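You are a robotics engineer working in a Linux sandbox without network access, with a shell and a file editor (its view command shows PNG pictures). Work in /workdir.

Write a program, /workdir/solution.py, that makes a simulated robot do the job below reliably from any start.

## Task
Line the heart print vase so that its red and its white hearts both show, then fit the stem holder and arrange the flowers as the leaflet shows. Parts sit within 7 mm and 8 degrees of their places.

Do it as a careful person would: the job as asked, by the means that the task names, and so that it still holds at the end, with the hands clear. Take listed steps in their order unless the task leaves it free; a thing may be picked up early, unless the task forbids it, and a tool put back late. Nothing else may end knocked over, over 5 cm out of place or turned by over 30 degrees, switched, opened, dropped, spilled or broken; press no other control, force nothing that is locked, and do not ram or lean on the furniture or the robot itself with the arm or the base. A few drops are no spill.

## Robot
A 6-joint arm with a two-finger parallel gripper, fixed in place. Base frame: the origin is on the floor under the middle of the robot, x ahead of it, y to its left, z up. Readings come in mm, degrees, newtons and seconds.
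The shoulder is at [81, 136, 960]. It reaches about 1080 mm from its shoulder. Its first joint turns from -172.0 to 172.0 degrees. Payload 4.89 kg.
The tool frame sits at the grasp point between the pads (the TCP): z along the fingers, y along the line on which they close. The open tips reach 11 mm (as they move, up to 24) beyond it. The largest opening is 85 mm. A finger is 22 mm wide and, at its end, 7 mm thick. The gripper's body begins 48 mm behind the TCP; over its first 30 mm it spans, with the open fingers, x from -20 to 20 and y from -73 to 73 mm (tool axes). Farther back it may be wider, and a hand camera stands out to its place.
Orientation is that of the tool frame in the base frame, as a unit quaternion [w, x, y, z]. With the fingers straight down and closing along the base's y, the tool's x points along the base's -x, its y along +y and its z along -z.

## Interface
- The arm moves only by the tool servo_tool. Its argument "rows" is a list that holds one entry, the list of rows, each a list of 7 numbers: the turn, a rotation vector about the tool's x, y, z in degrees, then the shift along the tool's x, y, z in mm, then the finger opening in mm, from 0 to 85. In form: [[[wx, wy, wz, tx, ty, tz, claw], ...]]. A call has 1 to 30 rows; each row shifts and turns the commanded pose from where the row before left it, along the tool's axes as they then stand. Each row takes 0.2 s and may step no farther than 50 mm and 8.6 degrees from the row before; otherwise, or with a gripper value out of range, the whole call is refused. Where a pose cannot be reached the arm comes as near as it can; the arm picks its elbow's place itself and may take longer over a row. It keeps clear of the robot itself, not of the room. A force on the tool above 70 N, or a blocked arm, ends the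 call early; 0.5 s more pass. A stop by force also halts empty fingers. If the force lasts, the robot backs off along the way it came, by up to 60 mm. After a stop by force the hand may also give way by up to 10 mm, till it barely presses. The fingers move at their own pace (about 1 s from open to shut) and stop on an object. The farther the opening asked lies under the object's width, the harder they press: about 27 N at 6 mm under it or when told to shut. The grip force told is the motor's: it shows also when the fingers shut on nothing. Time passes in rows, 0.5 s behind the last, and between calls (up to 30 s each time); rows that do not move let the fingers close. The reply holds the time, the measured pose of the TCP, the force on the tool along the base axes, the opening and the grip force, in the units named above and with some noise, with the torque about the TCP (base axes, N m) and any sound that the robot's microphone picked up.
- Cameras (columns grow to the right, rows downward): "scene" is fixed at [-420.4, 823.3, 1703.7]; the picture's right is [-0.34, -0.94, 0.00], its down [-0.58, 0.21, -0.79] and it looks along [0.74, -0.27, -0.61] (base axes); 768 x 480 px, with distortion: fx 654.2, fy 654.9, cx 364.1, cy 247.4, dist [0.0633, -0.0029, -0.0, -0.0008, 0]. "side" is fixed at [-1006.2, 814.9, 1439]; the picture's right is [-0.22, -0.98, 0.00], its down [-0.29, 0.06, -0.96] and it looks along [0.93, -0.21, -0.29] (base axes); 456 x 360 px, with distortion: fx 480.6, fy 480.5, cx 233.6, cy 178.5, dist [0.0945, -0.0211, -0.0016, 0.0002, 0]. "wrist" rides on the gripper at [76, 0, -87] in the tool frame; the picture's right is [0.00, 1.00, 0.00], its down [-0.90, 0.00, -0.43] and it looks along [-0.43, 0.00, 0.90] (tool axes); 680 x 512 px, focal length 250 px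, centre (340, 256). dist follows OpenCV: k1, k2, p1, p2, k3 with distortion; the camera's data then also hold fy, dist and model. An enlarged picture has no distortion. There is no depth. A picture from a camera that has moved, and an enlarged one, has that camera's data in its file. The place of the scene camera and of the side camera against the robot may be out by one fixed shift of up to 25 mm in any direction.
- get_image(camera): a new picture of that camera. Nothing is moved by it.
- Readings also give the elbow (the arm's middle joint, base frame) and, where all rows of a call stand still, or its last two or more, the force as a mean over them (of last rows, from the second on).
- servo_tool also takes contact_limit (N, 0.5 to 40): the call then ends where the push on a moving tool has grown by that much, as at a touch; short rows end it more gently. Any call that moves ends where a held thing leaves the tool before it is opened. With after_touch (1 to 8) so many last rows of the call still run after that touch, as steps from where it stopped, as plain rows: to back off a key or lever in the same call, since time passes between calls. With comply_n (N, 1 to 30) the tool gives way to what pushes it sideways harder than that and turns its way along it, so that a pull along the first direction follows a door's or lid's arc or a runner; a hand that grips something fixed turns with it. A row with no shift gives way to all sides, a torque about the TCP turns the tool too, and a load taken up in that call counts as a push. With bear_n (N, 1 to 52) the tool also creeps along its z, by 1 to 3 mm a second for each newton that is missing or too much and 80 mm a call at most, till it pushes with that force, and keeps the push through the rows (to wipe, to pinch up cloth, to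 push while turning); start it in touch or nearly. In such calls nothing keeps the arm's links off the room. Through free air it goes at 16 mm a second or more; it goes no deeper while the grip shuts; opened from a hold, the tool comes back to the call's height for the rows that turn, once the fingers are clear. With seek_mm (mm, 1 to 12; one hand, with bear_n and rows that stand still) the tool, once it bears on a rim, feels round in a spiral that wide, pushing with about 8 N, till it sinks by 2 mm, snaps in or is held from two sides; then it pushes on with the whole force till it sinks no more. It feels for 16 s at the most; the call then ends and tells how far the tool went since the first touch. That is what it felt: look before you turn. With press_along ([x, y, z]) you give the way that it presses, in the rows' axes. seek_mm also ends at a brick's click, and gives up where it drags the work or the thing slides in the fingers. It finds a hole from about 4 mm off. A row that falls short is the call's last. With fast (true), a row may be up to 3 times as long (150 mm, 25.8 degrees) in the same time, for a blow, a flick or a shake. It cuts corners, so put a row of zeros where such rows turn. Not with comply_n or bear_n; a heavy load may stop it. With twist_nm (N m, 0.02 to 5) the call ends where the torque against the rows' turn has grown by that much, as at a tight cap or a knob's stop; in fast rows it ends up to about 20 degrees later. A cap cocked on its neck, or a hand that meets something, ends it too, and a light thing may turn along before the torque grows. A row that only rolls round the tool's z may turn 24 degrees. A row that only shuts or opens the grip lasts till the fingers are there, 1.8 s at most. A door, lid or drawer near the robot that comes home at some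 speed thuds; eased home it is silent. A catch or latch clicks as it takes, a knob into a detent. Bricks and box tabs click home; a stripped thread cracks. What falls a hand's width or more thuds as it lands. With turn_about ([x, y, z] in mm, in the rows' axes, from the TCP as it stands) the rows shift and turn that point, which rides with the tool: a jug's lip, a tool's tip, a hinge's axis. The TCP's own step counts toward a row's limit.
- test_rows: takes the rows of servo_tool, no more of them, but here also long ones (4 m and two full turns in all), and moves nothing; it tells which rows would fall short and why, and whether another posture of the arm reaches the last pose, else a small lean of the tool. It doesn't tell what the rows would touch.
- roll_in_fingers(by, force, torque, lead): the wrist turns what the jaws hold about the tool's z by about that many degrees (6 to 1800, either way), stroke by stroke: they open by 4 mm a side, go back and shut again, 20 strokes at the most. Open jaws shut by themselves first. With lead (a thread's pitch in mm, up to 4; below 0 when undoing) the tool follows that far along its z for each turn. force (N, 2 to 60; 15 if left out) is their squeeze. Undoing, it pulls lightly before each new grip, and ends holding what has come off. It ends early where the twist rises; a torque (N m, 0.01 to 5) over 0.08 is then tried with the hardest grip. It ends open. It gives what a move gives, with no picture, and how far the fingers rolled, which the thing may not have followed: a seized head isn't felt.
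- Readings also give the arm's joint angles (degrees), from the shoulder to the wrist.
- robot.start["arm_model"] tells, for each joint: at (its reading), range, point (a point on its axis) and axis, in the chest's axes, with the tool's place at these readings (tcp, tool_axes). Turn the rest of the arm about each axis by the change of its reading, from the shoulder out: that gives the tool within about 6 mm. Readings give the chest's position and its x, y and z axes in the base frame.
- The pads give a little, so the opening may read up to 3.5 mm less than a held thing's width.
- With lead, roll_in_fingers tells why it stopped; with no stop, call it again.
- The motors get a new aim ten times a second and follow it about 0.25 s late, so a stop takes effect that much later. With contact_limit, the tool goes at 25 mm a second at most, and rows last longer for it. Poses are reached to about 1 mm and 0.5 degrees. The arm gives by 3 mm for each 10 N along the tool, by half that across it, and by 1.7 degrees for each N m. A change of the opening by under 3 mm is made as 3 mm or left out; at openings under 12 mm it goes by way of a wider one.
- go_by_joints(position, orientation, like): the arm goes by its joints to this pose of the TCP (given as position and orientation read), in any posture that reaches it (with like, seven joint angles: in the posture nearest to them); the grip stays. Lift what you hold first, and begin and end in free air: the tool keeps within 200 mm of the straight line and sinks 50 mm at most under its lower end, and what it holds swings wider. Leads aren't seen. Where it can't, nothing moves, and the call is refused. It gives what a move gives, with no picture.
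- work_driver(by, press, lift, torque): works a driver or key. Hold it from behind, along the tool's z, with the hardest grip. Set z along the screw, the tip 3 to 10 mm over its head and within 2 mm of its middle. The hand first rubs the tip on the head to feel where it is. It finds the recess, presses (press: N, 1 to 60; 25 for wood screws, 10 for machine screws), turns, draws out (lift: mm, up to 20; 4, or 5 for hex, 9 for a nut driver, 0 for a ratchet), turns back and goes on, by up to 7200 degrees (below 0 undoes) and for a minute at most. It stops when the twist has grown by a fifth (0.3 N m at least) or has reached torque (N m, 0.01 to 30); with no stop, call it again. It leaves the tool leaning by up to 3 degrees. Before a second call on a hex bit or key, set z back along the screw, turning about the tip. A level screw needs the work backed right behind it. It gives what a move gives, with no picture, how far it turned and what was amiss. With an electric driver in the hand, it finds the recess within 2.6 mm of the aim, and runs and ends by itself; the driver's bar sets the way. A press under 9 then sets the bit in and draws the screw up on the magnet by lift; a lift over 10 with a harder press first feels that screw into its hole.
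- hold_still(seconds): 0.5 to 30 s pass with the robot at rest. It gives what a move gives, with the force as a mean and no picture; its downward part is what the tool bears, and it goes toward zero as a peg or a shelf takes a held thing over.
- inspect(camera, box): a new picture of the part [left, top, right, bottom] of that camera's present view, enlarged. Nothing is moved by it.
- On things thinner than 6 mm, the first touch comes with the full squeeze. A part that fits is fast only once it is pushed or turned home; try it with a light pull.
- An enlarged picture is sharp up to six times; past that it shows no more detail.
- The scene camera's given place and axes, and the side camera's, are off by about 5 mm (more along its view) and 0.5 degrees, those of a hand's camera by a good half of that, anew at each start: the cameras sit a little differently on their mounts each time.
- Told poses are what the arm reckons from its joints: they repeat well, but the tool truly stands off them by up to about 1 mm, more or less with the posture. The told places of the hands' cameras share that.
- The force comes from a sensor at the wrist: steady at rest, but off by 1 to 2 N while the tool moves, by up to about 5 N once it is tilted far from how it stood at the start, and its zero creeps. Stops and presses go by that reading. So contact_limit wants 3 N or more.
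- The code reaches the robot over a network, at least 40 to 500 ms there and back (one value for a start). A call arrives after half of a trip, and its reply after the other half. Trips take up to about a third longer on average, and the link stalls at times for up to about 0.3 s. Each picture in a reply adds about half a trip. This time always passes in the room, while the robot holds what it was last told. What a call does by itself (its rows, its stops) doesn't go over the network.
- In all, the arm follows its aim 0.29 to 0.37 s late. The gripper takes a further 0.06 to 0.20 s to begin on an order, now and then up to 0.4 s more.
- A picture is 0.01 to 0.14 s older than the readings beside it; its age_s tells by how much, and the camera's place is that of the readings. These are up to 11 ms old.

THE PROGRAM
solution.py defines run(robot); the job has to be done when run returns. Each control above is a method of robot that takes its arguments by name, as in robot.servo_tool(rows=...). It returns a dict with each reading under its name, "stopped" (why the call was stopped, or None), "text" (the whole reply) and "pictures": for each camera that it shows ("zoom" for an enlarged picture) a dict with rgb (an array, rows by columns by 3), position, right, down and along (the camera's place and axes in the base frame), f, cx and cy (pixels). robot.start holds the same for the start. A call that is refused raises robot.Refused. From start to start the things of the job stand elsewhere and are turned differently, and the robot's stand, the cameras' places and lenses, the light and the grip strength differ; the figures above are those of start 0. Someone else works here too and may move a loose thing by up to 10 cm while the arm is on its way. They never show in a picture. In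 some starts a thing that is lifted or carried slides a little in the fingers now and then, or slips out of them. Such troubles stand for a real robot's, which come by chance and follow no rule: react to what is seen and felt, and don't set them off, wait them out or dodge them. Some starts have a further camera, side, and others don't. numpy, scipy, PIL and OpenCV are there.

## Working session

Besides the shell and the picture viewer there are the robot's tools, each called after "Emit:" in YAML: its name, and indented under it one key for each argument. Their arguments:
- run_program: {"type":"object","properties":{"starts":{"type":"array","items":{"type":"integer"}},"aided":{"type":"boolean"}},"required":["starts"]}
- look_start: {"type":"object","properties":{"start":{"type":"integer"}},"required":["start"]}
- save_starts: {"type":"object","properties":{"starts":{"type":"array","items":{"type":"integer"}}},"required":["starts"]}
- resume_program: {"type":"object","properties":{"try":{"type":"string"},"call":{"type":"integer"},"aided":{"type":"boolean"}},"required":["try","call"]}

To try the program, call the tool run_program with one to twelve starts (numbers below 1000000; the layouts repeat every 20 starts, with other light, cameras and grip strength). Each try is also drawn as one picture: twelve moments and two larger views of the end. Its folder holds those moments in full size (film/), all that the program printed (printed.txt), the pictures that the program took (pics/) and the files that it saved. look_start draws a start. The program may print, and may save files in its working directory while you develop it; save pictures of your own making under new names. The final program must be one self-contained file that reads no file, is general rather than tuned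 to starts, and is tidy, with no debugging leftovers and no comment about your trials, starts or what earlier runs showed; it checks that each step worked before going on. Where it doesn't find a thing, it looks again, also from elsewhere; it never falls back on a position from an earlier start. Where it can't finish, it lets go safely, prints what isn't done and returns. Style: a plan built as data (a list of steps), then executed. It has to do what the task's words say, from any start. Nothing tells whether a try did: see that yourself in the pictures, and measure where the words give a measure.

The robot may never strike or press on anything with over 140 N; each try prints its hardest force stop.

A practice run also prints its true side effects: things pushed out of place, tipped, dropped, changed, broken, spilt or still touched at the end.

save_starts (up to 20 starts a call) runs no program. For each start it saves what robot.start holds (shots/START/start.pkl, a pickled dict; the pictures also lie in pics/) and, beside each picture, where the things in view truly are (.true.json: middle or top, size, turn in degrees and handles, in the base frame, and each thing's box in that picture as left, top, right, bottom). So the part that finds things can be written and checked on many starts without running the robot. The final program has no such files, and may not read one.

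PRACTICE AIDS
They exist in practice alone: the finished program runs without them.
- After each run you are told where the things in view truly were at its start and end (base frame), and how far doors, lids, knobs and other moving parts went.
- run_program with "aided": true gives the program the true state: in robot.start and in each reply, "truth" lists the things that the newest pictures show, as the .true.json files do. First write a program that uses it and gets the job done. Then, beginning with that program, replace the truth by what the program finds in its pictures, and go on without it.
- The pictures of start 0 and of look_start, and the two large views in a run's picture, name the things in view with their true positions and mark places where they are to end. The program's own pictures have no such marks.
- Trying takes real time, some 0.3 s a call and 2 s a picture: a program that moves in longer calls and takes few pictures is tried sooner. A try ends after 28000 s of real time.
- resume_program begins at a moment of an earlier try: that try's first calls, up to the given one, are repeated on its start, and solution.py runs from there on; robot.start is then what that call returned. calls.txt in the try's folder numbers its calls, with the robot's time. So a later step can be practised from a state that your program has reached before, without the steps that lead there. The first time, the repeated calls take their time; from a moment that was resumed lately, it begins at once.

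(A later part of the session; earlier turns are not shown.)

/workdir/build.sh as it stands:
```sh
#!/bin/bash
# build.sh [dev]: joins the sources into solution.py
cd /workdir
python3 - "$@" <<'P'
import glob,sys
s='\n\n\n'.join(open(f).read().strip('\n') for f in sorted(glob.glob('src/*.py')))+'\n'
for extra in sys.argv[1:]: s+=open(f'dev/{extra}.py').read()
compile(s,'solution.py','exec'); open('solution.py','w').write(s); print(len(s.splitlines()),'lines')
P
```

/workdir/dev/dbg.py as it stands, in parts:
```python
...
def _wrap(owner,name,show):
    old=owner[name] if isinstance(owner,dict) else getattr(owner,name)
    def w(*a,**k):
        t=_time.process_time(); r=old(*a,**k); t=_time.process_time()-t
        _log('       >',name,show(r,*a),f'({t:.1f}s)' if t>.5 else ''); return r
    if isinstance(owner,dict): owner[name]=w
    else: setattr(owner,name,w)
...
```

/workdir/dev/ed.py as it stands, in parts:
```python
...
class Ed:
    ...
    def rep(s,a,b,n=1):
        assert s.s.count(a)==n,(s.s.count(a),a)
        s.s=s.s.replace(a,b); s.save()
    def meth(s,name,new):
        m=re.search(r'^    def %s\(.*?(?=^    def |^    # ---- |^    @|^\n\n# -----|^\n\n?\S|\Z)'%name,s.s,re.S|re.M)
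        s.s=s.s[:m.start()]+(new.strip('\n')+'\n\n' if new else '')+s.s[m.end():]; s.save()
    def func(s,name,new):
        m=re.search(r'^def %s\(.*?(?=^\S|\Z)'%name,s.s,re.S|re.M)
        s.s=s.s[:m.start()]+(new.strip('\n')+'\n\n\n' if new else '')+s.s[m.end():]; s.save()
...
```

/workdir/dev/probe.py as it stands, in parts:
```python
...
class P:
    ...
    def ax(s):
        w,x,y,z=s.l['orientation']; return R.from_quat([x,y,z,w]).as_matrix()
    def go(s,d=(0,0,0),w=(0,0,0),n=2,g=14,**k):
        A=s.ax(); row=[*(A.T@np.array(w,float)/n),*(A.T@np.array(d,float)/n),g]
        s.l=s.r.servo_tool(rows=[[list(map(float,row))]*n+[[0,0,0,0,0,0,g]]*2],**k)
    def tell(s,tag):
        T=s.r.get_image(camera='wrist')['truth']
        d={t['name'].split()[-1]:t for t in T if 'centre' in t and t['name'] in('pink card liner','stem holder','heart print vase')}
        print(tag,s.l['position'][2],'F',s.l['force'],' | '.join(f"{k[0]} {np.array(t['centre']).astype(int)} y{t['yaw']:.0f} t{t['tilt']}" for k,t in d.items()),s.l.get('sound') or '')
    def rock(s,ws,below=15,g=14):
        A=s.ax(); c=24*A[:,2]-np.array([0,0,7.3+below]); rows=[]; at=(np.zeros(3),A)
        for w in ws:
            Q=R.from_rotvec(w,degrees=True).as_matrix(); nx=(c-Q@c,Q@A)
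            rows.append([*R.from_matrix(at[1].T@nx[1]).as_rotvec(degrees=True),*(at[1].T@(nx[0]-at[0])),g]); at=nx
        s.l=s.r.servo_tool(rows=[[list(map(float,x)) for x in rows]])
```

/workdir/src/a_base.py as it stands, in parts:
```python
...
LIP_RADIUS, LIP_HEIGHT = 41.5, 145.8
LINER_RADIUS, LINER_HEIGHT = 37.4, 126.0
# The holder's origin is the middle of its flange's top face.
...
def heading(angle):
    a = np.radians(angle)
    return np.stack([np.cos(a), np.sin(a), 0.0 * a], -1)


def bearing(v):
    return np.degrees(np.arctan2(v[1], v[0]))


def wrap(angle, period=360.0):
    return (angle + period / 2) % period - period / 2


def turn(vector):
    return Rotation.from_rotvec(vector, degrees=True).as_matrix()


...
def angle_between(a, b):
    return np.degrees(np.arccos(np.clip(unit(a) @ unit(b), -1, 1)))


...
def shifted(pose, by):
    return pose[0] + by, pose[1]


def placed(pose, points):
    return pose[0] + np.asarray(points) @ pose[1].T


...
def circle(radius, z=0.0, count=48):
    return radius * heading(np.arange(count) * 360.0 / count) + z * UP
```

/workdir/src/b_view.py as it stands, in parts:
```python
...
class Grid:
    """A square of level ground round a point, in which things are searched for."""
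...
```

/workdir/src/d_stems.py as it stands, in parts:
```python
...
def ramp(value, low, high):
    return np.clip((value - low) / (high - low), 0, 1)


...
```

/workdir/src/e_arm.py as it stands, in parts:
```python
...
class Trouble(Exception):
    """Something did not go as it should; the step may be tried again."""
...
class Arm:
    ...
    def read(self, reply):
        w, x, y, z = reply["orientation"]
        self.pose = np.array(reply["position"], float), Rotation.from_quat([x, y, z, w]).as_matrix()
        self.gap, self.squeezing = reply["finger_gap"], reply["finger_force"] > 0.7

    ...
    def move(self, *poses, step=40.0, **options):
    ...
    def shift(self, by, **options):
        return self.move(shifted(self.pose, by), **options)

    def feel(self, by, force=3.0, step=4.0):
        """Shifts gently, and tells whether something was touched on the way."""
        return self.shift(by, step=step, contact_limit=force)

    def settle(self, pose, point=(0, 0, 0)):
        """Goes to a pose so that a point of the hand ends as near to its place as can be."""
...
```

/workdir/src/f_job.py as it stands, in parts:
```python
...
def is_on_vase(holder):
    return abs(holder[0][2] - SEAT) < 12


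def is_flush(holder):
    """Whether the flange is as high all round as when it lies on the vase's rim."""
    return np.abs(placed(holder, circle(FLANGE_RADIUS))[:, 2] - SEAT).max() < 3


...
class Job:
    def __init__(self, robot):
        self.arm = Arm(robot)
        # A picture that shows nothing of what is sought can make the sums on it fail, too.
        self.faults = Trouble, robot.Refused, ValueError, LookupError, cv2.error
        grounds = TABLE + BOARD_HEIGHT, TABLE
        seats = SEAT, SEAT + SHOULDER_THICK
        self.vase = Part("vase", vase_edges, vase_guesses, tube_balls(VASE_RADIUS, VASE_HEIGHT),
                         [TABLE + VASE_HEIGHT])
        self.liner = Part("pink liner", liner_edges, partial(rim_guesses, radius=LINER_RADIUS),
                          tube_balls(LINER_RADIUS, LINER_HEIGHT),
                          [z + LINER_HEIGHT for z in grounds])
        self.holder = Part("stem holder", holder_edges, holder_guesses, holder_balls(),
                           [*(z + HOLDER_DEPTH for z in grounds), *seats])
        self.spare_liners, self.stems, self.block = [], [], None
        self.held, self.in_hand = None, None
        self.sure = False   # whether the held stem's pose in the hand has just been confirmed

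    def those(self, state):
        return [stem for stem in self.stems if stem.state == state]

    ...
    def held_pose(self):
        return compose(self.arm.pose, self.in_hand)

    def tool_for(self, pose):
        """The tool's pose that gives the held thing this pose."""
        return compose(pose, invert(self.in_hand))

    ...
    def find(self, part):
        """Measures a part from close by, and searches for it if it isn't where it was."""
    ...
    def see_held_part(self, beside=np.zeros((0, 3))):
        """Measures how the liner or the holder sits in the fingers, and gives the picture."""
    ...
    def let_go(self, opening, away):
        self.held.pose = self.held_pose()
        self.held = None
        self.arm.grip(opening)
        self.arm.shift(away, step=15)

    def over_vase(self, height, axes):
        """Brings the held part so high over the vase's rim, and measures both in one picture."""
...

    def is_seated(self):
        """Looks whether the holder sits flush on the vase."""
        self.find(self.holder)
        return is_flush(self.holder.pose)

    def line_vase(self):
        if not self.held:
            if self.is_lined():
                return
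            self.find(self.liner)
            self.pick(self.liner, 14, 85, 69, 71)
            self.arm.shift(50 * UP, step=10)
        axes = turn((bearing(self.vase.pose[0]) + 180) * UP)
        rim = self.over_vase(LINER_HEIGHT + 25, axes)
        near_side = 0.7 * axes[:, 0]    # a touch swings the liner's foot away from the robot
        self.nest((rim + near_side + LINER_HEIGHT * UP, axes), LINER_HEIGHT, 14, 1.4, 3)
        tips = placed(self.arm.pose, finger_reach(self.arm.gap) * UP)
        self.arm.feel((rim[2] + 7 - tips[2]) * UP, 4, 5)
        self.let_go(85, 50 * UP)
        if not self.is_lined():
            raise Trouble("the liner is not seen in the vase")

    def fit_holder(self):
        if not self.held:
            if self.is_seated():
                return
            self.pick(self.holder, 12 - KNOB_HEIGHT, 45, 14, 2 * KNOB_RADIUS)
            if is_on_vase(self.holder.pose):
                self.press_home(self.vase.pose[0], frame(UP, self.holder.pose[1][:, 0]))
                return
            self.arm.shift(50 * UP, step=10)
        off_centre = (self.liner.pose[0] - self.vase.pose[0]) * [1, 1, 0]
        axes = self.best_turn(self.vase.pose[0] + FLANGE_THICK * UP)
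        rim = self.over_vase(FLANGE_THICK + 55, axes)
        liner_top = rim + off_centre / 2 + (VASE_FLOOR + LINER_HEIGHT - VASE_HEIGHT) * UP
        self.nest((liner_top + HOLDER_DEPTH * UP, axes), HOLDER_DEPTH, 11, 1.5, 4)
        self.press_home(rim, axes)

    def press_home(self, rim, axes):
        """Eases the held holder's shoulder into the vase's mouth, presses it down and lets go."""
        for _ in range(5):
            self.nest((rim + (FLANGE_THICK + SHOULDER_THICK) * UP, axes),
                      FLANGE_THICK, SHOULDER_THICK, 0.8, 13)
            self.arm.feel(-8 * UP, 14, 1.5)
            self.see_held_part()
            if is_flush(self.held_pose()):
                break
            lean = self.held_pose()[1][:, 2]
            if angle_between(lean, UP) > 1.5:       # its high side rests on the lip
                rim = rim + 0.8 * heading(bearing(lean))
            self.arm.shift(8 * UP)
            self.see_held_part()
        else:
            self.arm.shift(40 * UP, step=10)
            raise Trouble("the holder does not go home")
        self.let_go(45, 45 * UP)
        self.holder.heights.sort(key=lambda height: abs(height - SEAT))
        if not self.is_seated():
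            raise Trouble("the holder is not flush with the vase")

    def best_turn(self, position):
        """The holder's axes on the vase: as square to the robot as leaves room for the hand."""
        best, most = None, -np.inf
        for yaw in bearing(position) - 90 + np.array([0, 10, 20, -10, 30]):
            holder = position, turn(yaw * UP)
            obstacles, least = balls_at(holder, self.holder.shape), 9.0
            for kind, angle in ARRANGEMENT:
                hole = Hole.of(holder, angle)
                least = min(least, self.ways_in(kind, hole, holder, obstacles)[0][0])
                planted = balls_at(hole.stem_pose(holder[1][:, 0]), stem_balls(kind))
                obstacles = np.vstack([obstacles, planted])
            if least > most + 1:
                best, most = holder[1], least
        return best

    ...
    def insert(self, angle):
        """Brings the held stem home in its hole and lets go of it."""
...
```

Emit:
resume_program:
  try: "068_start145"
  call: 66
  aided: true

```text
start 145: the program ran to its end; ended at 133 s after 17 calls; force stops 0; side effects: stem holder is still touched; picture: runs/070_start145/film.png
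truly, at the start (base frame, mm): heart print vase middle [533.0, 653.0, 833.0], turned 39.0 degrees; pink card liner middle [416.0, 848.0, 831.0], turned -38.0 degrees; stem holder middle [350.0, 765.0, 796.0], turned -38.0 degrees; heart pick middle [703.0, 546.0, 864.0], turned -40.0 degrees; red rose middle [644.0, 594.0, 847.0], turned -40.0 degrees; white rosebud middle [565.0, 498.0, 831.0], turned -40.0 degrees; red rose middle [760.0, 498.0, 847.0], turned -40.0 degrees; pink rosebud middle [622.0, 451.0, 830.0], turned -40.0 degrees; red rose middle [605.0, 548.0, 848.0], turned -40.0 degrees; white rosebud middle [679.0, 403.0, 831.0], turned -40.0 degrees; red rose middle [718.0, 449.0, 848.0], turned -40.0 degrees; pink rosebud middle [661.0, 498.0, 831.0], turned -40.0 degrees; red card liner middle [252.0, 841.0, 831.0], turned -38.0 degrees
truly, at the end (base frame, mm): heart print vase middle [533.0, 653.0, 833.0], turned 40.0 degrees; stem holder middle [533.0, 654.0, 906.0], turned -37.0 degrees; heart pick middle [703.0, 546.0, 864.0], turned -40.0 degrees; red rose middle [644.0, 594.0, 847.0], turned -40.0 degrees; white rosebud middle [565.0, 498.0, 831.0], turned -40.0 degrees; red rose middle [760.0, 498.0, 847.0], turned -40.0 degrees; pink rosebud middle [622.0, 451.0, 830.0], turned -40.0 degrees; red rose middle [605.0, 548.0, 848.0], turned -40.0 degrees; white rosebud middle [679.0, 403.0, 831.0], turned -40.0 degrees; red rose middle [718.0, 449.0, 848.0], turned -40.0 degrees; pink rosebud middle [661.0, 498.0, 831.0], turned -40.0 degrees; stem block middle [662.0, 498.0, 780.0], turned -40.0 degrees; leaflet middle [771.0, 700.0, 893.0], turned -45.0 degrees; liner board middle [334.0, 845.0, 764.0], turned -38.0 degrees; red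 card liner middle [252.0, 841.0, 831.0], turned -38.0 degrees; white card liner middle [319.0, 926.0, 831.0], turned -38.0 degrees
start 943.1 F [-2.2, 0.6, 6.9] v [533 653 833] y39 t0 | h [533 653 906] y-39 t0 
press 942.3 F [-0.3, 2.1, 16.3] v [533 653 833] y39 t0 | h [533 654 906] y-39 t2 
x1 941.4 F [0.0, 1.7, 15.8] v [533 653 833] y39 t0 | h [533 653 906] y-39 t2 
x1.5 941.2 F [-2.5, 2.2, 13.1] v [533 653 833] y39 t0 | h [533 653 906] y-38 t2 
x2 941.2 F [-1.6, 1.1, 13.9] v [533 653 833] y39 t0 | h [533 653 906] y-38 t2 
x2 941.2 F [-2.6, 0.7, 13.5] v [533 653 833] y39 t0 | h [533 653 906] y-38 t1 
x3 941.2 F [-1.3, 1.6, 12.4] v [533 653 833] y39 t0 | h [533 653 906] y-38 t1 
x3 941.2 F [-2.6, 1.5, 12.3] v [533 653 833] y40 t0 | h [533 653 906] y-37 t1 
up 941.3 F [-2.2, 0.4, 4.6] v [533 653 833] y40 t0 | h [533 654 906] y-37 t1
```

```bash
cd /workdir && cat dev/probe.py > solution.py; cat >> solution.py <<'E'
def run(r):
    p=P(r); p.tell('start')
    p.rock([[0,0,a] for a in (4,8,11,11,11)]); p.tell('turned')
    p.go((0,0,-15),n=8); p.tell('down')
    for i in range(5):
        p.go((0,0,15),n=4); p.rock([[0,0,a] for a in (3,5.5,5.5,5.5)]); p.tell('turned')
        p.go((0,0,-15),n=8); p.tell('down')
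E
sed -i "s/camera='wrist'/camera='scene'/" solution.py dev/probe.py
```

```text
(no output)
```

Emit:
resume_program:
  try: "068_start145"
  call: 65
  aided: true

```text
start 145: the program ran to its end; ended at 142 s after 30 calls; force stops 0; side effects: stem holder is still touched; picture: runs/071_start145/film.png
truly, at the start (base frame, mm): heart print vase middle [533.0, 653.0, 833.0], turned 39.0 degrees; pink card liner middle [416.0, 848.0, 831.0], turned -38.0 degrees; stem holder middle [350.0, 765.0, 796.0], turned -38.0 degrees; heart pick middle [703.0, 546.0, 864.0], turned -40.0 degrees; red rose middle [644.0, 594.0, 847.0], turned -40.0 degrees; white rosebud middle [565.0, 498.0, 831.0], turned -40.0 degrees; red rose middle [760.0, 498.0, 847.0], turned -40.0 degrees; pink rosebud middle [622.0, 451.0, 830.0], turned -40.0 degrees; red rose middle [605.0, 548.0, 848.0], turned -40.0 degrees; white rosebud middle [679.0, 403.0, 831.0], turned -40.0 degrees; red rose middle [718.0, 449.0, 848.0], turned -40.0 degrees; pink rosebud middle [661.0, 498.0, 831.0], turned -40.0 degrees; red card liner middle [252.0, 841.0, 831.0], turned -38.0 degrees
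truly, at the end (base frame, mm): heart print vase middle [533.0, 653.0, 833.0], turned 39.0 degrees; pink card liner middle [532.0, 652.0, 835.0], turned -11.0 degrees; stem holder middle [533.0, 652.0, 913.0], turned 0.0 degrees; heart pick middle [703.0, 546.0, 864.0], turned -40.0 degrees; red rose middle [644.0, 594.0, 847.0], turned -40.0 degrees; white rosebud middle [565.0, 498.0, 831.0], turned -40.0 degrees; red rose middle [760.0, 498.0, 847.0], turned -40.0 degrees; pink rosebud middle [622.0, 451.0, 830.0], turned -40.0 degrees; red rose middle [605.0, 548.0, 848.0], turned -40.0 degrees; white rosebud middle [679.0, 403.0, 831.0], turned -40.0 degrees; red rose middle [718.0, 449.0, 848.0], turned -40.0 degrees; pink rosebud middle [661.0, 498.0, 831.0], turned -40.0 degrees; stem block middle [662.0, 498.0, 780.0], turned -40.0 degrees; leaflet middle [771.0, 700.0, 893.0], turned -45.0 degrees; liner board middle [334.0, 845.0, 764.0], turned -38.0 degrees; red card liner middle [252.0, 841.0, 831.0], turned -38.0 degrees
start 951.5 F [-1.8, 0.2, -0.7] v [533 653 833] y39 t0 | l [533 654 835] y-40 t0 | h [533 653 915] y-39 t0 
turned 952.1 F [-1.7, 0.2, 0.3] v [533 653 833] y39 t0 | l [533 654 836] y-39 t0 | h [532 654 915] y-28 t0 
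down 948.2 F [-4.1, 1.1, 19.5] v [533 653 833] y39 t0 | l [533 654 835] y-39 t0 | h [533 654 913] y-28 t0 
turned 952.3 F [-1.7, 0.1, -0.5] v [533 653 833] y39 t0 | l [533 653 839] y-33 t0 | h [533 653 917] y-22 t1 
down 948.2 F [-1.5, -0.9, 20.1] v [533 653 833] y39 t0 | l [533 653 835] y-33 t0 | h [533 653 913] y-22 t0 
turned 952.3 F [-1.5, 0.1, -0.5] v [533 653 833] y39 t0 | l [532 653 839] y-28 t0 | h [532 653 917] y-17 t1 
down 948.1 F [-3.5, -2.2, 19.2] v [533 653 833] y39 t0 | l [533 652 835] y-27 t0 | h [533 653 913] y-17 t0 
turned 951.6 F [-1.9, 0.3, -0.6] v [533 653 833] y39 t0 | l [533 653 839] y-22 t0 | h [532 653 916] y-11 t1 
down 948.1 F [-2.0, -1.1, 18.9] v [533 653 833] y39 t0 | l [533 653 835] y-22 t0 | h [533 653 913] y-11 t0 
turned 951.6 F [-1.6, -0.4, -0.4] v [533 653 833] y39 t0 | l [532 652 839] y-16 t0 | h [533 653 916] y-6 t1 
down 948.4 F [-4.3, -4.0, 20.1] v [533 653 833] y39 t0 | l [532 652 835] y-16 t0 | h [532 653 913] y-6 t0 
turned 951.6 F [-1.3, 0.2, -0.2] v [533 653 833] y39 t0 | l [532 652 839] y-11 t0 | h [532 653 916] y0 t1 
down 948.3 F [-4.0, -3.8, 20.7] v [533 653 833] y39 t0 | l [532 652 835] y-11 t0 | h [533 652 913] y0 t0
```

```bash
cd /workdir && cat dev/probe.py > solution.py; cat >> solution.py <<'E'
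def run(r):
    p=P(r); p.tell('start')
    p.go((0,0,-4)); p.tell('press')
    for a in (3,-3,-3,3,5,-5,-5,5,8,-8,-8,8):
        p.rock([[0,0,a*s] for s in (.33,.67,1,1)]); p.tell(a)
E
```

```text
(no output)
```

Emit:
resume_program:
  try: "068_start145"
  call: 66
  aided: true

```text
start 145: the program ran to its end; ended at 128 s after 27 calls; force stops 0; side effects: stem holder is still touched; picture: runs/072_start145/film.png
truly, at the start (base frame, mm): heart print vase middle [533.0, 653.0, 833.0], turned 39.0 degrees; pink card liner middle [416.0, 848.0, 831.0], turned -38.0 degrees; stem holder middle [350.0, 765.0, 796.0], turned -38.0 degrees; heart pick middle [703.0, 546.0, 864.0], turned -40.0 degrees; red rose middle [644.0, 594.0, 847.0], turned -40.0 degrees; white rosebud middle [565.0, 498.0, 831.0], turned -40.0 degrees; red rose middle [760.0, 498.0, 847.0], turned -40.0 degrees; pink rosebud middle [622.0, 451.0, 830.0], turned -40.0 degrees; red rose middle [605.0, 548.0, 848.0], turned -40.0 degrees; white rosebud middle [679.0, 403.0, 831.0], turned -40.0 degrees; red rose middle [718.0, 449.0, 848.0], turned -40.0 degrees; pink rosebud middle [661.0, 498.0, 831.0], turned -40.0 degrees; red card liner middle [252.0, 841.0, 831.0], turned -38.0 degrees
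truly, at the end (base frame, mm): heart print vase middle [533.0, 653.0, 833.0], turned 40.0 degrees; stem holder middle [532.0, 653.0, 906.0], turned -34.0 degrees; heart pick middle [703.0, 546.0, 864.0], turned -40.0 degrees; red rose middle [644.0, 594.0, 847.0], turned -40.0 degrees; white rosebud middle [565.0, 498.0, 831.0], turned -40.0 degrees; red rose middle [760.0, 498.0, 847.0], turned -40.0 degrees; pink rosebud middle [622.0, 451.0, 830.0], turned -40.0 degrees; red rose middle [605.0, 548.0, 848.0], turned -40.0 degrees; white rosebud middle [679.0, 403.0, 831.0], turned -40.0 degrees; red rose middle [718.0, 449.0, 848.0], turned -40.0 degrees; pink rosebud middle [661.0, 498.0, 831.0], turned -40.0 degrees; stem block middle [662.0, 498.0, 780.0], turned -40.0 degrees; leaflet middle [771.0, 700.0, 893.0], turned -45.0 degrees; liner board middle [334.0, 845.0, 764.0], turned -38.0 degrees; red card liner middle [252.0, 841.0, 831.0], turned -38.0 degrees; white card liner middle [319.0, 926.0, 831.0], turned -38.0 degrees
start 943.1 F [-2.2, 0.6, 6.9] v [533 653 833] y39 t0 | l [533 654 835] y-39 t0 | h [533 653 906] y-39 t0 
press 942.4 F [-1.9, 0.8, 13.1] v [533 653 833] y39 t0 | l [533 654 835] y-39 t0 | h [533 654 906] y-39 t2 
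3 942.2 F [-2.1, -1.8, 11.6] v [533 653 833] y39 t0 | l [533 653 835] y-37 t0 | h [533 653 906] y-36 t2 
-3 942.0 F [-0.5, 0.2, 12.5] v [533 653 833] y39 t0 | l [533 653 835] y-37 t0 | h [533 653 906] y-36 t2 
-3 942.2 F [-1.7, -0.3, 11.9] v [533 653 833] y39 t0 | l [532 653 835] y-38 t0 | h [532 653 906] y-38 t2 
3 941.7 F [-0.8, 0.1, 12.5] v [533 653 833] y39 t0 | l [533 653 835] y-36 t0 | h [533 653 906] y-36 t2 
5 941.9 F [-1.0, 1.2, 13.0] v [533 653 833] y39 t0 | l [533 652 835] y-31 t0 | h [533 652 906] y-31 t2 
-5 941.9 F [-2.4, -0.5, 12.0] v [533 653 833] y39 t0 | l [532 653 835] y-34 t0 | h [532 653 906] y-34 t2 
-5 941.9 F [-2.0, 1.7, 11.7] v [533 653 833] y39 t0 | l [533 653 835] y-39 t0 | h [533 653 906] y-39 t2 
5 941.8 F [-2.2, 2.4, 12.4] v [533 653 833] y39 t0 | l [532 653 835] y-35 t0 | h [532 653 906] y-35 t2 
8 941.6 F [-2.2, 1.3, 12.4] v [533 653 833] y39 t0 | l [533 653 835] y-27 t0 | h [533 653 906] y-27 t2 
-8 941.6 F [-2.4, 0.0, 12.2] v [533 653 833] y39 t0 | l [532 653 835] y-35 t0 | h [532 653 906] y-34 t2 
-8 941.6 F [-2.3, 0.8, 9.9] v [533 653 833] y39 t0 | l [532 653 835] y-42 t0 | h [532 653 906] y-42 t2 
8 941.4 F [-3.6, 1.0, 10.3] v [533 653 833] y40 t0 | l [532 653 835] y-35 t0 | h [532 653 906] y-34 t2
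```

```bash
cd /workdir && cat dev/probe.py > solution.py; cat >> solution.py <<'E'
def run(r):
    p=P(r); p.tell('start')
    p.rock([[0,0,a] for a in (3,6,6,6)]); p.tell('turned')
    p.go((0,0,-14),n=8); p.tell('down')
    for a in (8,-16,16,-16,16,-16,16,-16,16,-16,16,-8):
        p.rock([[0,0,a*s] for s in (.25,.5,.75,1,1)]); p.tell(a)
        if p.l['force'][2]<10: p.go((0,0,-2))
E
```

```text
(no output)
```

Emit:
resume_program:
  try: "068_start145"
  call: 65
  aided: true

```text
start 145: the program ran to its end; ended at 132 s after 29 calls; force stops 0; side effects: stem holder is still touched; picture: runs/073_start145/film.png
truly, at the start (base frame, mm): heart print vase middle [533.0, 653.0, 833.0], turned 39.0 degrees; pink card liner middle [416.0, 848.0, 831.0], turned -38.0 degrees; stem holder middle [350.0, 765.0, 796.0], turned -38.0 degrees; heart pick middle [703.0, 546.0, 864.0], turned -40.0 degrees; red rose middle [644.0, 594.0, 847.0], turned -40.0 degrees; white rosebud middle [565.0, 498.0, 831.0], turned -40.0 degrees; red rose middle [760.0, 498.0, 847.0], turned -40.0 degrees; pink rosebud middle [622.0, 451.0, 830.0], turned -40.0 degrees; red rose middle [605.0, 548.0, 848.0], turned -40.0 degrees; white rosebud middle [679.0, 403.0, 831.0], turned -40.0 degrees; red rose middle [718.0, 449.0, 848.0], turned -40.0 degrees; pink rosebud middle [661.0, 498.0, 831.0], turned -40.0 degrees; red card liner middle [252.0, 841.0, 831.0], turned -38.0 degrees
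truly, at the end (base frame, mm): heart print vase middle [533.0, 653.0, 833.0], turned 39.0 degrees; stem holder middle [533.0, 653.0, 909.0], turned -31.0 degrees; heart pick middle [703.0, 546.0, 864.0], turned -40.0 degrees; red rose middle [644.0, 594.0, 847.0], turned -40.0 degrees; white rosebud middle [565.0, 498.0, 831.0], turned -40.0 degrees; red rose middle [760.0, 498.0, 847.0], turned -40.0 degrees; pink rosebud middle [622.0, 451.0, 830.0], turned -40.0 degrees; red rose middle [605.0, 548.0, 848.0], turned -40.0 degrees; white rosebud middle [679.0, 403.0, 831.0], turned -40.0 degrees; red rose middle [718.0, 449.0, 848.0], turned -40.0 degrees; pink rosebud middle [661.0, 498.0, 831.0], turned -40.0 degrees; stem block middle [662.0, 498.0, 780.0], turned -40.0 degrees; leaflet middle [771.0, 700.0, 893.0], turned -45.0 degrees; liner board middle [334.0, 845.0, 764.0], turned -38.0 degrees; red card liner middle [252.0, 841.0, 831.0], turned -38.0 degrees; white card liner middle [319.0, 926.0, 831.0], turned -38.0 degrees
start 951.5 F [-1.8, 0.2, -0.7] v [533 653 833] y39 t0 | l [533 654 835] y-40 t0 | h [533 653 915] y-39 t0 
turned 951.9 F [-1.5, 0.9, 0.0] v [533 653 833] y39 t0 | l [533 654 835] y-39 t0 | h [533 653 915] y-33 t0 
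down 948.1 F [-3.0, -1.1, 17.6] v [533 653 833] y39 t0 | l [533 654 835] y-39 t0 | h [533 653 911] y-33 t0 
8 946.7 F [-2.5, -0.6, 16.0] v [533 653 833] y39 t0 | l [534 654 835] y-35 t0 | h [533 654 911] y-29 t0 
-16 946.6 F [-2.3, 0.5, 13.5] v [533 653 833] y39 t0 | l [534 654 835] y-46 t0 | h [534 653 911] y-40 t1 
16 946.6 F [-2.9, 0.1, 14.1] v [533 653 833] y39 t0 | l [534 654 835] y-31 t0 | h [533 653 911] y-25 t1 
-16 946.5 F [-1.1, 0.3, 13.9] v [533 653 833] y39 t0 | l [534 654 835] y-46 t0 | h [533 653 911] y-40 t1 
16 946.2 F [-2.4, 0.6, 14.4] v [533 653 833] y39 t0 | l [534 653 835] y-31 t0 | h [533 653 911] y-25 t1 
-16 946.5 F [0.6, -0.8, 13.5] v [533 653 833] y39 t0 | l [534 654 835] y-46 t0 | h [534 653 911] y-40 t1 
16 946.1 F [-2.5, -0.5, 14.7] v [533 653 833] y39 t0 | l [534 654 835] y-30 t0 | h [533 653 911] y-24 t1 
-16 946.0 F [0.5, 0.7, 13.3] v [533 653 833] y39 t0 | l [534 653 835] y-45 t0 | h [534 653 911] y-39 t2 
16 946.0 F [-2.4, 1.1, 13.9] v [533 653 833] y39 t0 | l [534 654 835] y-30 t0 | h [534 653 911] y-24 t2 
-16 945.8 F [-0.7, -0.9, 13.5] v [533 653 833] y39 t0 | l [534 653 835] y-45 t0 | h [534 653 911] y-39 t1 
16 945.7 F [-3.0, -0.3, 12.9] v [533 653 833] y39 t0 | l [534 653 835] y-29 t0 | h [533 653 911] y-24 t2 
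-8 944.6 F [-2.0, 0.4, 10.9] v [533 653 833] y39 t0 | l [533 654 835] y-35 t0 | h [533 653 909] y-31 t1
```

```bash
cd /workdir && python3 - <<'E'
import glob,re,collections
R=collections.defaultdict(list)
for f in sorted(glob.glob('runs/0[3-6]*/log.txt')):
    s=open(f).read()
    n=len(re.findall(r'feel<nest<press_home',s)); m=len(re.findall(r'feel<nest<fit_holder',s))
    if n or m: R[f[5:8]].append(f"{f.split('start')[1].split('/')[0]}:{m}+{n}")
for k,v in R.items(): print(k,' '.join(v))
E
sed -n '/^def fit(/,/^def /p' src/b_view.py src/c_parts.py | head -60
```

```text
030 11:14+0 12:5+0 13:6+0 14:2+0 15:2+0 16:2+0 17:16+0 18:10+0
032 19:2+0 40:2+0 41:4+0 42:5+0 44:2+0 45:2+0 47:2+0 48:2+0 50:2+0
033 43:2+0 46:8+0 47:2+0 49:2+0 51:2+0 52:2+0 53:2+0 54:3+0 55:2+0 56:2+0 57:2+0 58:2+0
037 49:16+0 57:2+0 59:2+0 60:2+0
038 1:2+0 2:2+0 4:2+0 5:2+0 6:3+0 7:2+0
039 61:2+0 62:2+0 63:5+0 64:2+0 65:2+0 66:2+0 68:2+0 69:2+0 70:2+0 71:2+0 72:2+0
040 62:2+0 66:2+0 67:2+0 73:2+0 75:2+0 76:2+0 77:2+0 78:3+0 79:2+0 80:2+0 81:2+0
041 1:2+0 2:2+0 4:2+0 74:9+0
042 82:2+0 83:2+0 84:4+0 85:2+0 86:3+0 87:2+0 88:2+0 89:2+0 90:2+0 91:3+0 92:2+0 93:2+0
046 19174:1+4 87:1+1 94:1+6
047 101:1+20 19174:1+4 78:1+29 87:1+15
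048 100:1+1 103:1+1 104:1+1 94:1+1
049 103:1+1 106:1+4 107:1+1 108:1+1
050 109:1+1 110:1+1 111:1+1 112:1+1 113:1+11 114:1+1
052 101:1+2 110:1+20 118:1+1 122:1+1
060 161:1+1
061 141:2+37 146:1+1 152:1+1 161:1+2
062 130:2+31 141:5+13
063 130:1+1 141:4+1 142:1+1
064 130:1+4 141:21+91 142:1+1 161:1+1
065 141:5+0 161:1+0
066 130:1+4 141:1+17 144:1+1 145:2+39
067 130:1+0 141:6+0 145:1+0
068 130:1+1 141:4+1 145:19+180
def fit(views, model, pose, slack, reaches=(4, 2.5, 1.5, 1, 0.7)):
    """Fits a model's edges to pictures.

    `slack` is how far the pose may be expected to be off: three shifts, three turns.
    Gives the pose and the share of the model's points that lie on an edge.
    """
    slack, delta = np.asarray(slack, float), np.zeros(6)
    for reach in reaches:
        now = moved(pose, delta * slack)
        matches = [match_edges(v, now, model(v, now), reach) for v in views]

        def residuals(d):
            trial = moved(pose, d * slack)
            gaps = np.concatenate([misfit(v, trial, m) for v, m in zip(views, matches)])
            return np.append(np.sign(gaps) * np.sqrt(np.log1p((4 * gaps / reach) ** 2)), d)

        delta = least_squares(residuals, delta, max_nfev=12).x
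    pose = moved(pose, delta * slack)
    good = sum((np.abs(misfit(v, pose, m)) < max(0.4, 0.8 / v.scale(pose[0]))).sum()
               for v, m in zip(views, matches))
    return pose, good / max(60, sum(len(m[0]) for m in matches))


# ---------------------------------------------------------------- vase, liner and holder

def vase_edges(view, pose):
```

View /workdir/start0/pics/000_scene.png

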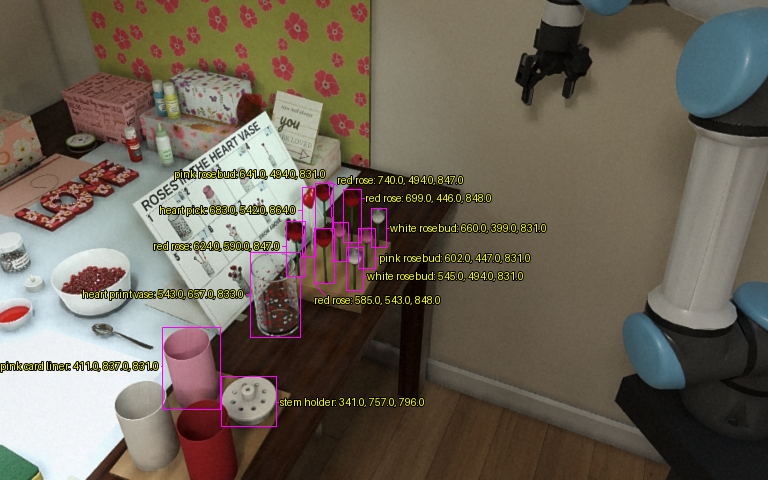

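```bash
cd /workdir && cat dev/probe.py > solution.py; cat >> solution.py <<'E'
def run(r):
    p=P(r); p.tell('start')
    p.rock([[0,0,a] for a in (4,8,10,10)]); p.tell('turned')
    p.go((0,0,-14),n=8); p.tell('down')
    for i in range(5):
        p.go((0,0,20),n=4); p.tell('up')
        y=p.ax()[:,1]; x=np.cross(y,[0,0,1])
        p.rock([a*x for a in (3,5,0,-5,0,0,0)],below=20); p.tell('rocked')
        p.rock([[0,0,a] for a in (-4,-4,-4)]); 
        p.go((0,0,-20),n=10); p.tell('down')
E
```

```text
(no output)
```

Emit:
resume_program:
  try: "068_start145"
  call: 65
  aided: true

```text
start 145: the program ran to its end; ended at 155 s after 40 calls; force stops 0; side effects: stem holder is still touched; picture: runs/074_start145/film.png
truly, at the start (base frame, mm): heart print vase middle [533.0, 653.0, 833.0], turned 39.0 degrees; pink card liner middle [416.0, 848.0, 831.0], turned -38.0 degrees; stem holder middle [350.0, 765.0, 796.0], turned -38.0 degrees; heart pick middle [703.0, 546.0, 864.0], turned -40.0 degrees; red rose middle [644.0, 594.0, 847.0], turned -40.0 degrees; white rosebud middle [565.0, 498.0, 831.0], turned -40.0 degrees; red rose middle [760.0, 498.0, 847.0], turned -40.0 degrees; pink rosebud middle [622.0, 451.0, 830.0], turned -40.0 degrees; red rose middle [605.0, 548.0, 848.0], turned -40.0 degrees; white rosebud middle [679.0, 403.0, 831.0], turned -40.0 degrees; red rose middle [718.0, 449.0, 848.0], turned -40.0 degrees; pink rosebud middle [661.0, 498.0, 831.0], turned -40.0 degrees; red card liner middle [252.0, 841.0, 831.0], turned -38.0 degrees
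truly, at the end (base frame, mm): heart print vase middle [533.0, 655.0, 833.0], turned 37.0 degrees; stem holder middle [534.0, 657.0, 907.0], turned -45.0 degrees; heart pick middle [703.0, 546.0, 864.0], turned -40.0 degrees; red rose middle [644.0, 594.0, 847.0], turned -40.0 degrees; white rosebud middle [565.0, 498.0, 831.0], turned -40.0 degrees; red rose middle [760.0, 498.0, 847.0], turned -40.0 degrees; pink rosebud middle [622.0, 451.0, 830.0], turned -40.0 degrees; red rose middle [605.0, 548.0, 848.0], turned -40.0 degrees; white rosebud middle [679.0, 403.0, 831.0], turned -40.0 degrees; red rose middle [718.0, 449.0, 848.0], turned -40.0 degrees; pink rosebud middle [661.0, 498.0, 831.0], turned -40.0 degrees; stem block middle [662.0, 498.0, 780.0], turned -40.0 degrees; leaflet middle [771.0, 700.0, 893.0], turned -45.0 degrees; liner board middle [334.0, 845.0, 764.0], turned -38.0 degrees; red card liner middle [252.0, 841.0, 831.0], turned -38.0 degrees; white card liner middle [319.0, 926.0, 831.0], turned -38.0 degrees
start 951.5 F [-1.8, 0.2, -0.7] v [533 653 833] y39 t0 | l [533 654 835] y-40 t0 | h [533 653 915] y-39 t0 
turned 952.1 F [-1.6, 0.2, 0.3] v [533 653 833] y39 t0 | l [533 654 836] y-39 t0 | h [532 654 915] y-29 t0 
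down 949.3 F [-3.4, -1.3, 18.5] v [533 653 833] y39 t0 | l [533 654 835] y-39 t0 | h [533 654 913] y-29 t1 
up 957.8 F [-1.5, 0.1, -1.3] v [533 653 833] y39 t0 | l [533 653 844] y-39 t0 | h [533 654 921] y-29 t1 
rocked 957.9 F [-1.6, 0.3, -0.3] v [533 653 833] y39 t0 | l [531 654 836] y-39 t1 | h [532 654 921] y-29 t1 
down 948.3 F [-5.0, 1.0, 17.8] v [533 653 833] y39 t0 | l [531 654 836] y-39 t0 | h [532 655 912] y-32 t1 
up 958.6 F [-1.6, 0.1, -1.1] v [533 653 833] y39 t0 | l [532 654 846] y-39 t1 | h [533 654 922] y-32 t1 
rocked 958.5 F [-1.8, 1.2, 0.2] v [533 653 833] y39 t0 | l [532 652 836] y-36 t1 | h [533 654 922] y-33 t1 
down 943.6 F [-2.4, -2.6, 9.0] v [533 654 833] y39 t0 | l [533 654 836] y-36 t1 | h [534 656 907] y-36 t4 
up 958.4 F [-2.1, 0.9, -0.3] v [533 653 833] y39 t0 | l [532 655 836] y-37 t1 | h [534 656 922] y-36 t3 
rocked 958.5 F [-1.5, 0.6, -0.1] v [533 653 833] y39 t0 | l [532 655 836] y-36 t1 | h [534 656 922] y-36 t3 
down 944.5 F [-2.2, -0.9, 10.9] v [533 653 833] y40 t0 | l [532 656 835] y-38 t0 | h [533 656 908] y-39 t2 
up 958.7 F [-1.7, 0.2, -0.5] v [533 653 833] y40 t0 | l [533 655 835] y-38 t0 | h [533 656 922] y-39 t2 
rocked 958.7 F [-1.5, 0.6, -0.4] v [533 653 833] y40 t0 | l [532 655 836] y-39 t0 | h [533 656 922] y-39 t3 
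down 945.2 F [-4.0, -2.2, 10.9] v [533 654 833] y39 t0 | l [533 656 836] y-40 t1 | h [533 656 909] y-43 t4 
up 958.2 F [-1.2, -0.1, -0.8] v [532 655 833] y37 t0 | l [533 656 836] y-41 t0 | h [534 657 922] y-43 t4 
rocked 958.8 F [-1.6, 0.9, 0.9] v [532 655 833] y37 t0 | l [533 656 836] y-42 t0 | h [534 657 922] y-42 t4 
down 942.6 F [-4.9, 0.1, 7.8] v [533 655 833] y37 t0 | l [533 657 836] y-45 t0 | h [534 657 907] y-45 t4
```

```bash
cd /workdir && python3 - <<'E'
import sys; sys.path.insert(0,'dev')
from ed import Ed
e=Ed('f_job')
e.func('is_flush','''
def highest(pose, radius, drop=0.0):
    """The height of the top of a circle that lies `drop` below a part's origin."""
    return placed(pose, circle(radius, -drop))[:, 2].max()
''')
e.rep('''        self.sure = False   # whether the held stem's pose in the hand has just been confirmed
''','''        self.sure = False   # whether the held stem's pose in the hand has just been confirmed
        self.jams = 0       # how often the holder had to be drawn out again
        self.leeway = 2.2   # how far short of home the holder may stop
''')
e.meth('nest','''
    def push(self, depth, force):
        """Pushes the held part down and eases off again; gives its pose under the push."""
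        goal = self.arm.pose[0][2] - depth
        stopped = self.arm.feel(-depth * UP, force, 2)
        self.see_held_part()
        pose, lag = self.held_pose(), self.arm.pose[0][2] - goal
        if lag > 1.5 and not stopped:
            self.arm.shift(lag * UP)
        return pose

    def probe(self, tries, pose, drop, sink, play, force):
        """Tries to lower a round foot, `drop` below the held part's origin, into an opening.

        At `pose` the foot is level with the opening, and in its middle as far as can be
        seen. It is set down at one spot after another, the likeliest first. Each try
        yields by how much the foot's high side has sunk less than `sink`.
        """
        def hits(offset):
            return np.exp(-(np.linalg.norm((spots - offset)[..., :2], axis=-1) / play) ** 4)

        opening = placed(pose, -drop * UP)
        spots = Grid(np.zeros(2), 6, 0.3).points.reshape(-1, 3)
        chance, spot = (4 + (spots ** 2).sum(1)) ** -3, np.zeros(3)
        for count in range(tries):
            before, foot = self.in_hand, placed(self.in_hand, -drop * UP)
            self.arm.settle(self.tool_for(shifted(pose, spot + 5 * UP)), foot)
            seen = self.push(sink + 7, force * (1 + count / 20))
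            slid = np.linalg.norm(placed(self.in_hand, -drop * UP) - foot) > play + 0.7
            swung = angle_between(self.in_hand[1][:, 2], before[1][:, 2]) > 2
            if self.held is self.holder and not (slid or swung):
                self.in_hand = before   # its firm grip is steadier than the pictures
            yield highest(seen, LINER_RADIUS, drop) - opening[2] + sink
            offset, lean = placed(self.held_pose(), -drop * UP) - opening, seen[1][:, 2]
            self.arm.shift(max(5 - offset[2], 1) * UP)
            if self.held is self.holder and angle_between(lean, UP) > 1.2:
                # Its high side rests on the edge.
                chance *= 0.15 + ramp((spots - offset) @ heading(bearing(lean)), 0, play)
            if not slid:
                chance *= 1 - 0.8 * hits(offset)
            spot = spots[np.argmax(hits(spots[:, None]) @ chance)]

    def nest(self, pose, drop, sink, play, force):
        """Probes till the held part's foot is well in an opening; half way down it may catch."""
        for count, short in enumerate(self.probe(30, pose, drop, sink, play, force)):
            if short < sink * (0.3 + count / 200):
                return
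        self.arm.shift(45 * UP, step=10)
        raise Trouble(f"the {self.held.name} does not go in")
''')
e.meth('is_seated','''
    def is_seated(self):
        """Looks whether the holder sits on the vase, as far down all round as it will go."""
        self.find(self.holder)
        pose = self.holder.pose
        return is_on_vase(pose) and highest(pose, FLANGE_RADIUS) < SEAT + self.leeway + 0.8
''')
e.rep('''        axes = turn((bearing(self.vase.pose[0]) + 180) * UP)
        rim = self.over_vase(LINER''','''        # The holder fits the liner best when both have been turned alike.
        yaw = bearing(self.vase.pose[0]) + 180
        alike = self.best_turn() @ self.holder.pose[1].T @ self.liner.pose[1][:, 0]
        axes = turn((yaw + wrap(bearing(alike) - yaw, LINER_FACET)) * UP)
        rim = self.over_vase(LINER''')
e.rep('''        axes = self.best_turn(self.vase.pose[0] + FLANGE_THICK * UP)
''','''        axes = turn((0, 4, -4, 9, -9)[self.jams % 5] * UP) @ self.best_turn()
''')
e.meth('press_home','''
    def press_home(self, rim, axes):
        """Eases the held holder's shoulder into the vase's mouth, presses it down and lets go."""
        mouth = rim + (FLANGE_THICK + SHOULDER_THICK) * UP, axes
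        for short in self.probe(8 + 3 * self.jams, mouth, FLANGE_THICK, SHOULDER_THICK, 0.8, 13):
            if short < self.leeway:
                break
            self.leeway += 0.08 * (6.2 - self.leeway)   # a tight liner may let it go no deeper
        else:
            self.draw_out(mouth)
            raise Trouble("the holder does not go home")
        height = self.push(8, 14)[0][2]
        self.let_go(45, 45 * UP)
        self.holder.heights.sort(key=lambda z: abs(z - SEAT))
        if height > SEAT + 1.7:
            self.holder.heights.insert(0, height)
        if not self.is_seated():
            raise Trouble("the holder is not flush with the vase")

    def draw_out(self, mouth):
        """Lifts the holder out of the vase, and rocks it so that a clinging liner stays behind."""
        self.jams += 1
        ahead = np.cross(self.arm.pose[1][:, 1], UP)
        pivot = placed(mouth, -20 * UP) + 9 * UP
        tilts = [turn(angle * ahead) @ mouth[1] for angle in (0, 5, 5, -5, -5, 0)]
        self.arm.move(*(self.tool_for((pivot + 20 * axes[:, 2], axes)) for axes in tilts))
        self.arm.shift(30 * UP, step=10)
''')
e.rep('''    def best_turn(self, position):''','''    def best_turn(self):''')
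e.rep('''        best, most = None, -np.inf
        for yaw in bearing(position)''','''        position = self.vase.pose[0] + FLANGE_THICK * UP
        best, most = None, -np.inf
        for yaw in bearing(position)''')
a=Ed('a_base')
a.rep("LINER_RADIUS, LINER_HEIGHT = 37.4, 126.0","LINER_RADIUS, LINER_HEIGHT, LINER_FACET = 37.4, 126.0, 22.5")
E
grep -n "leeway" src/f_job.py | head -30; grep -h "best_turn" runs/0[4-6]*/log.txt | sort | uniq -c | sort -rn | head -8; sed -n '/^class Grid/,/^def /p' src/b_view.py | head -20
```

```text
93:        self.leeway = 2.2   # how far short of home the holder may stop
471:        return is_on_vase(pose) and highest(pose, FLANGE_RADIUS) < SEAT + self.leeway + 0.8
513:            if short < self.leeway:
515:            self.leeway += 0.08 * (6.2 - self.leeway)   # a tight liner may let it go no deeper
555:        """Ways to hold a stem and move it by `lift`, as (leeway, azimuth, lean), best first.
562:        leeway = np.min([room(*way, opening, obstacles), 2 * self.arm.spare_reach(*way),
564:        leeway = leeway.reshape(len(choices), -1).min(1)
570:            leeway = np.minimum(leeway, off.min(0, initial=100) + 10)
572:        return sorted(((gap, *choice) for gap, choice in zip(leeway, choices)), reverse=True,
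643:        leeway, azimuth, lean = self.best_grasp(stem, hole)
644:        if leeway < 0:
     10        > best_turn yaw -38 (2.1s)
      8        > best_turn yaw -39 (2.1s)
      8        > best_turn yaw -38 (2.2s)
      6        > best_turn yaw -39 (2.2s)
      6        > best_turn yaw -39 (2.0s)
      6        > best_turn yaw -35 (2.2s)
      6        > best_turn yaw -35 (2.1s)
      4        > best_turn yaw -38 (2.3s)
class Grid:
    """A square of level ground round a point, in which things are searched for."""

    def __init__(self, middle, half, step):
        self.step = step
        ticks = np.arange(-half, half + step / 2, step)
        x, y = np.meshgrid(middle[0] + ticks, middle[1] + ticks)
        self.points = np.stack([x, y, 0 * x], -1)

    def flatten(self, view, z, image=None):
        """The picture laid out on the plane at height z, and where it covers that plane."""
        pixels = view.project(self.points + z * UP)
        return view.sample(pixels, image), view.inside(pixels)

    def ring_sum(self, field, radius, width, waves):
        """Mean of a complex field round a ring, weighted by exp(-i waves angle)."""
        size = int((radius + 3 * width) / self.step)
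        y, x = np.mgrid[-size:size + 1, -size:size + 1] * self.step
        kernel = np.exp(-0.5 * ((np.hypot(x, y) - radius) / width) ** 2)
        kernel = kernel / kernel.sum() * np.exp(-1j * waves * np.arctan2(y, x))
```

```bash
cd /workdir && sed -i 's/self\.leeway = 2\.2   #/self.allowance = 2.2    #/; s/self\.leeway/self.allowance/g' src/f_job.py && cat >> dev/dbg.py <<'E'
_wrap(Job,'push',lambda r,j,*a:f"{j.held.name[-6:]} {a} z{r[0][2]-SEAT:.1f} xy{(r[0]-j.vase.pose[0])[:2]} lean{r[1][:2,2]*57.3} al{j.allowance:.1f} T "+' '.join(f"{np.array(t[0][0]).astype(int)}y{t[0][1]:.0f}t{t[0][2]}" for t in map(_true,('vase','pink card','holder')) if t))
E
cat > /tmp/nl3.py <<'E'
import re,sys,glob
for f in sorted(glob.glob(f'runs/{sys.argv[1]}*/log.txt')):
    L=[re.sub(' +',' ',l.strip()) for l in open(f) if '> push ' in l or '!!!' in l or '> is_seated' in l]
    print(f[5:-8],'liner',sum(' liner (' in l for l in L),'plug',sum('holder (18' in l for l in L),'shoulder',sum('holder (13' in l for l in L),[l for l in L if 'is_seated' in l][-1:], [l[4:60] for l in L if '!!!' in l])
    if len(sys.argv)>2:
        for l in L:
            if 'holder (13' in l or 'holder (8' in l or '!!!' in l: print('   ',re.sub(r'\(13, [\d.]+\)','',l[13:]))
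E
./build.sh; awk 'length>100' solution.py; python3 /tmp/unused.py; ./build.sh dbg x_three
```

```text
1858 lines
            self.allowance += 0.08 * (6.2 - self.allowance)   # a tight liner may let it go no deeper
unused ['_', '__init__', 'run']
vase_edges {'view', 'pose'}
shadows frame x
shadows __init__ x
shadows __init__ y
shadows ring_sum y
shadows ring_sum x
shadows peaks highest
shadows unpack x
shadows residuals x
shadows hand_boxes y
shadows block_balls x
shadows block_balls y
shadows stem_balls x
shadows read x
shadows read y
1944 lines
```

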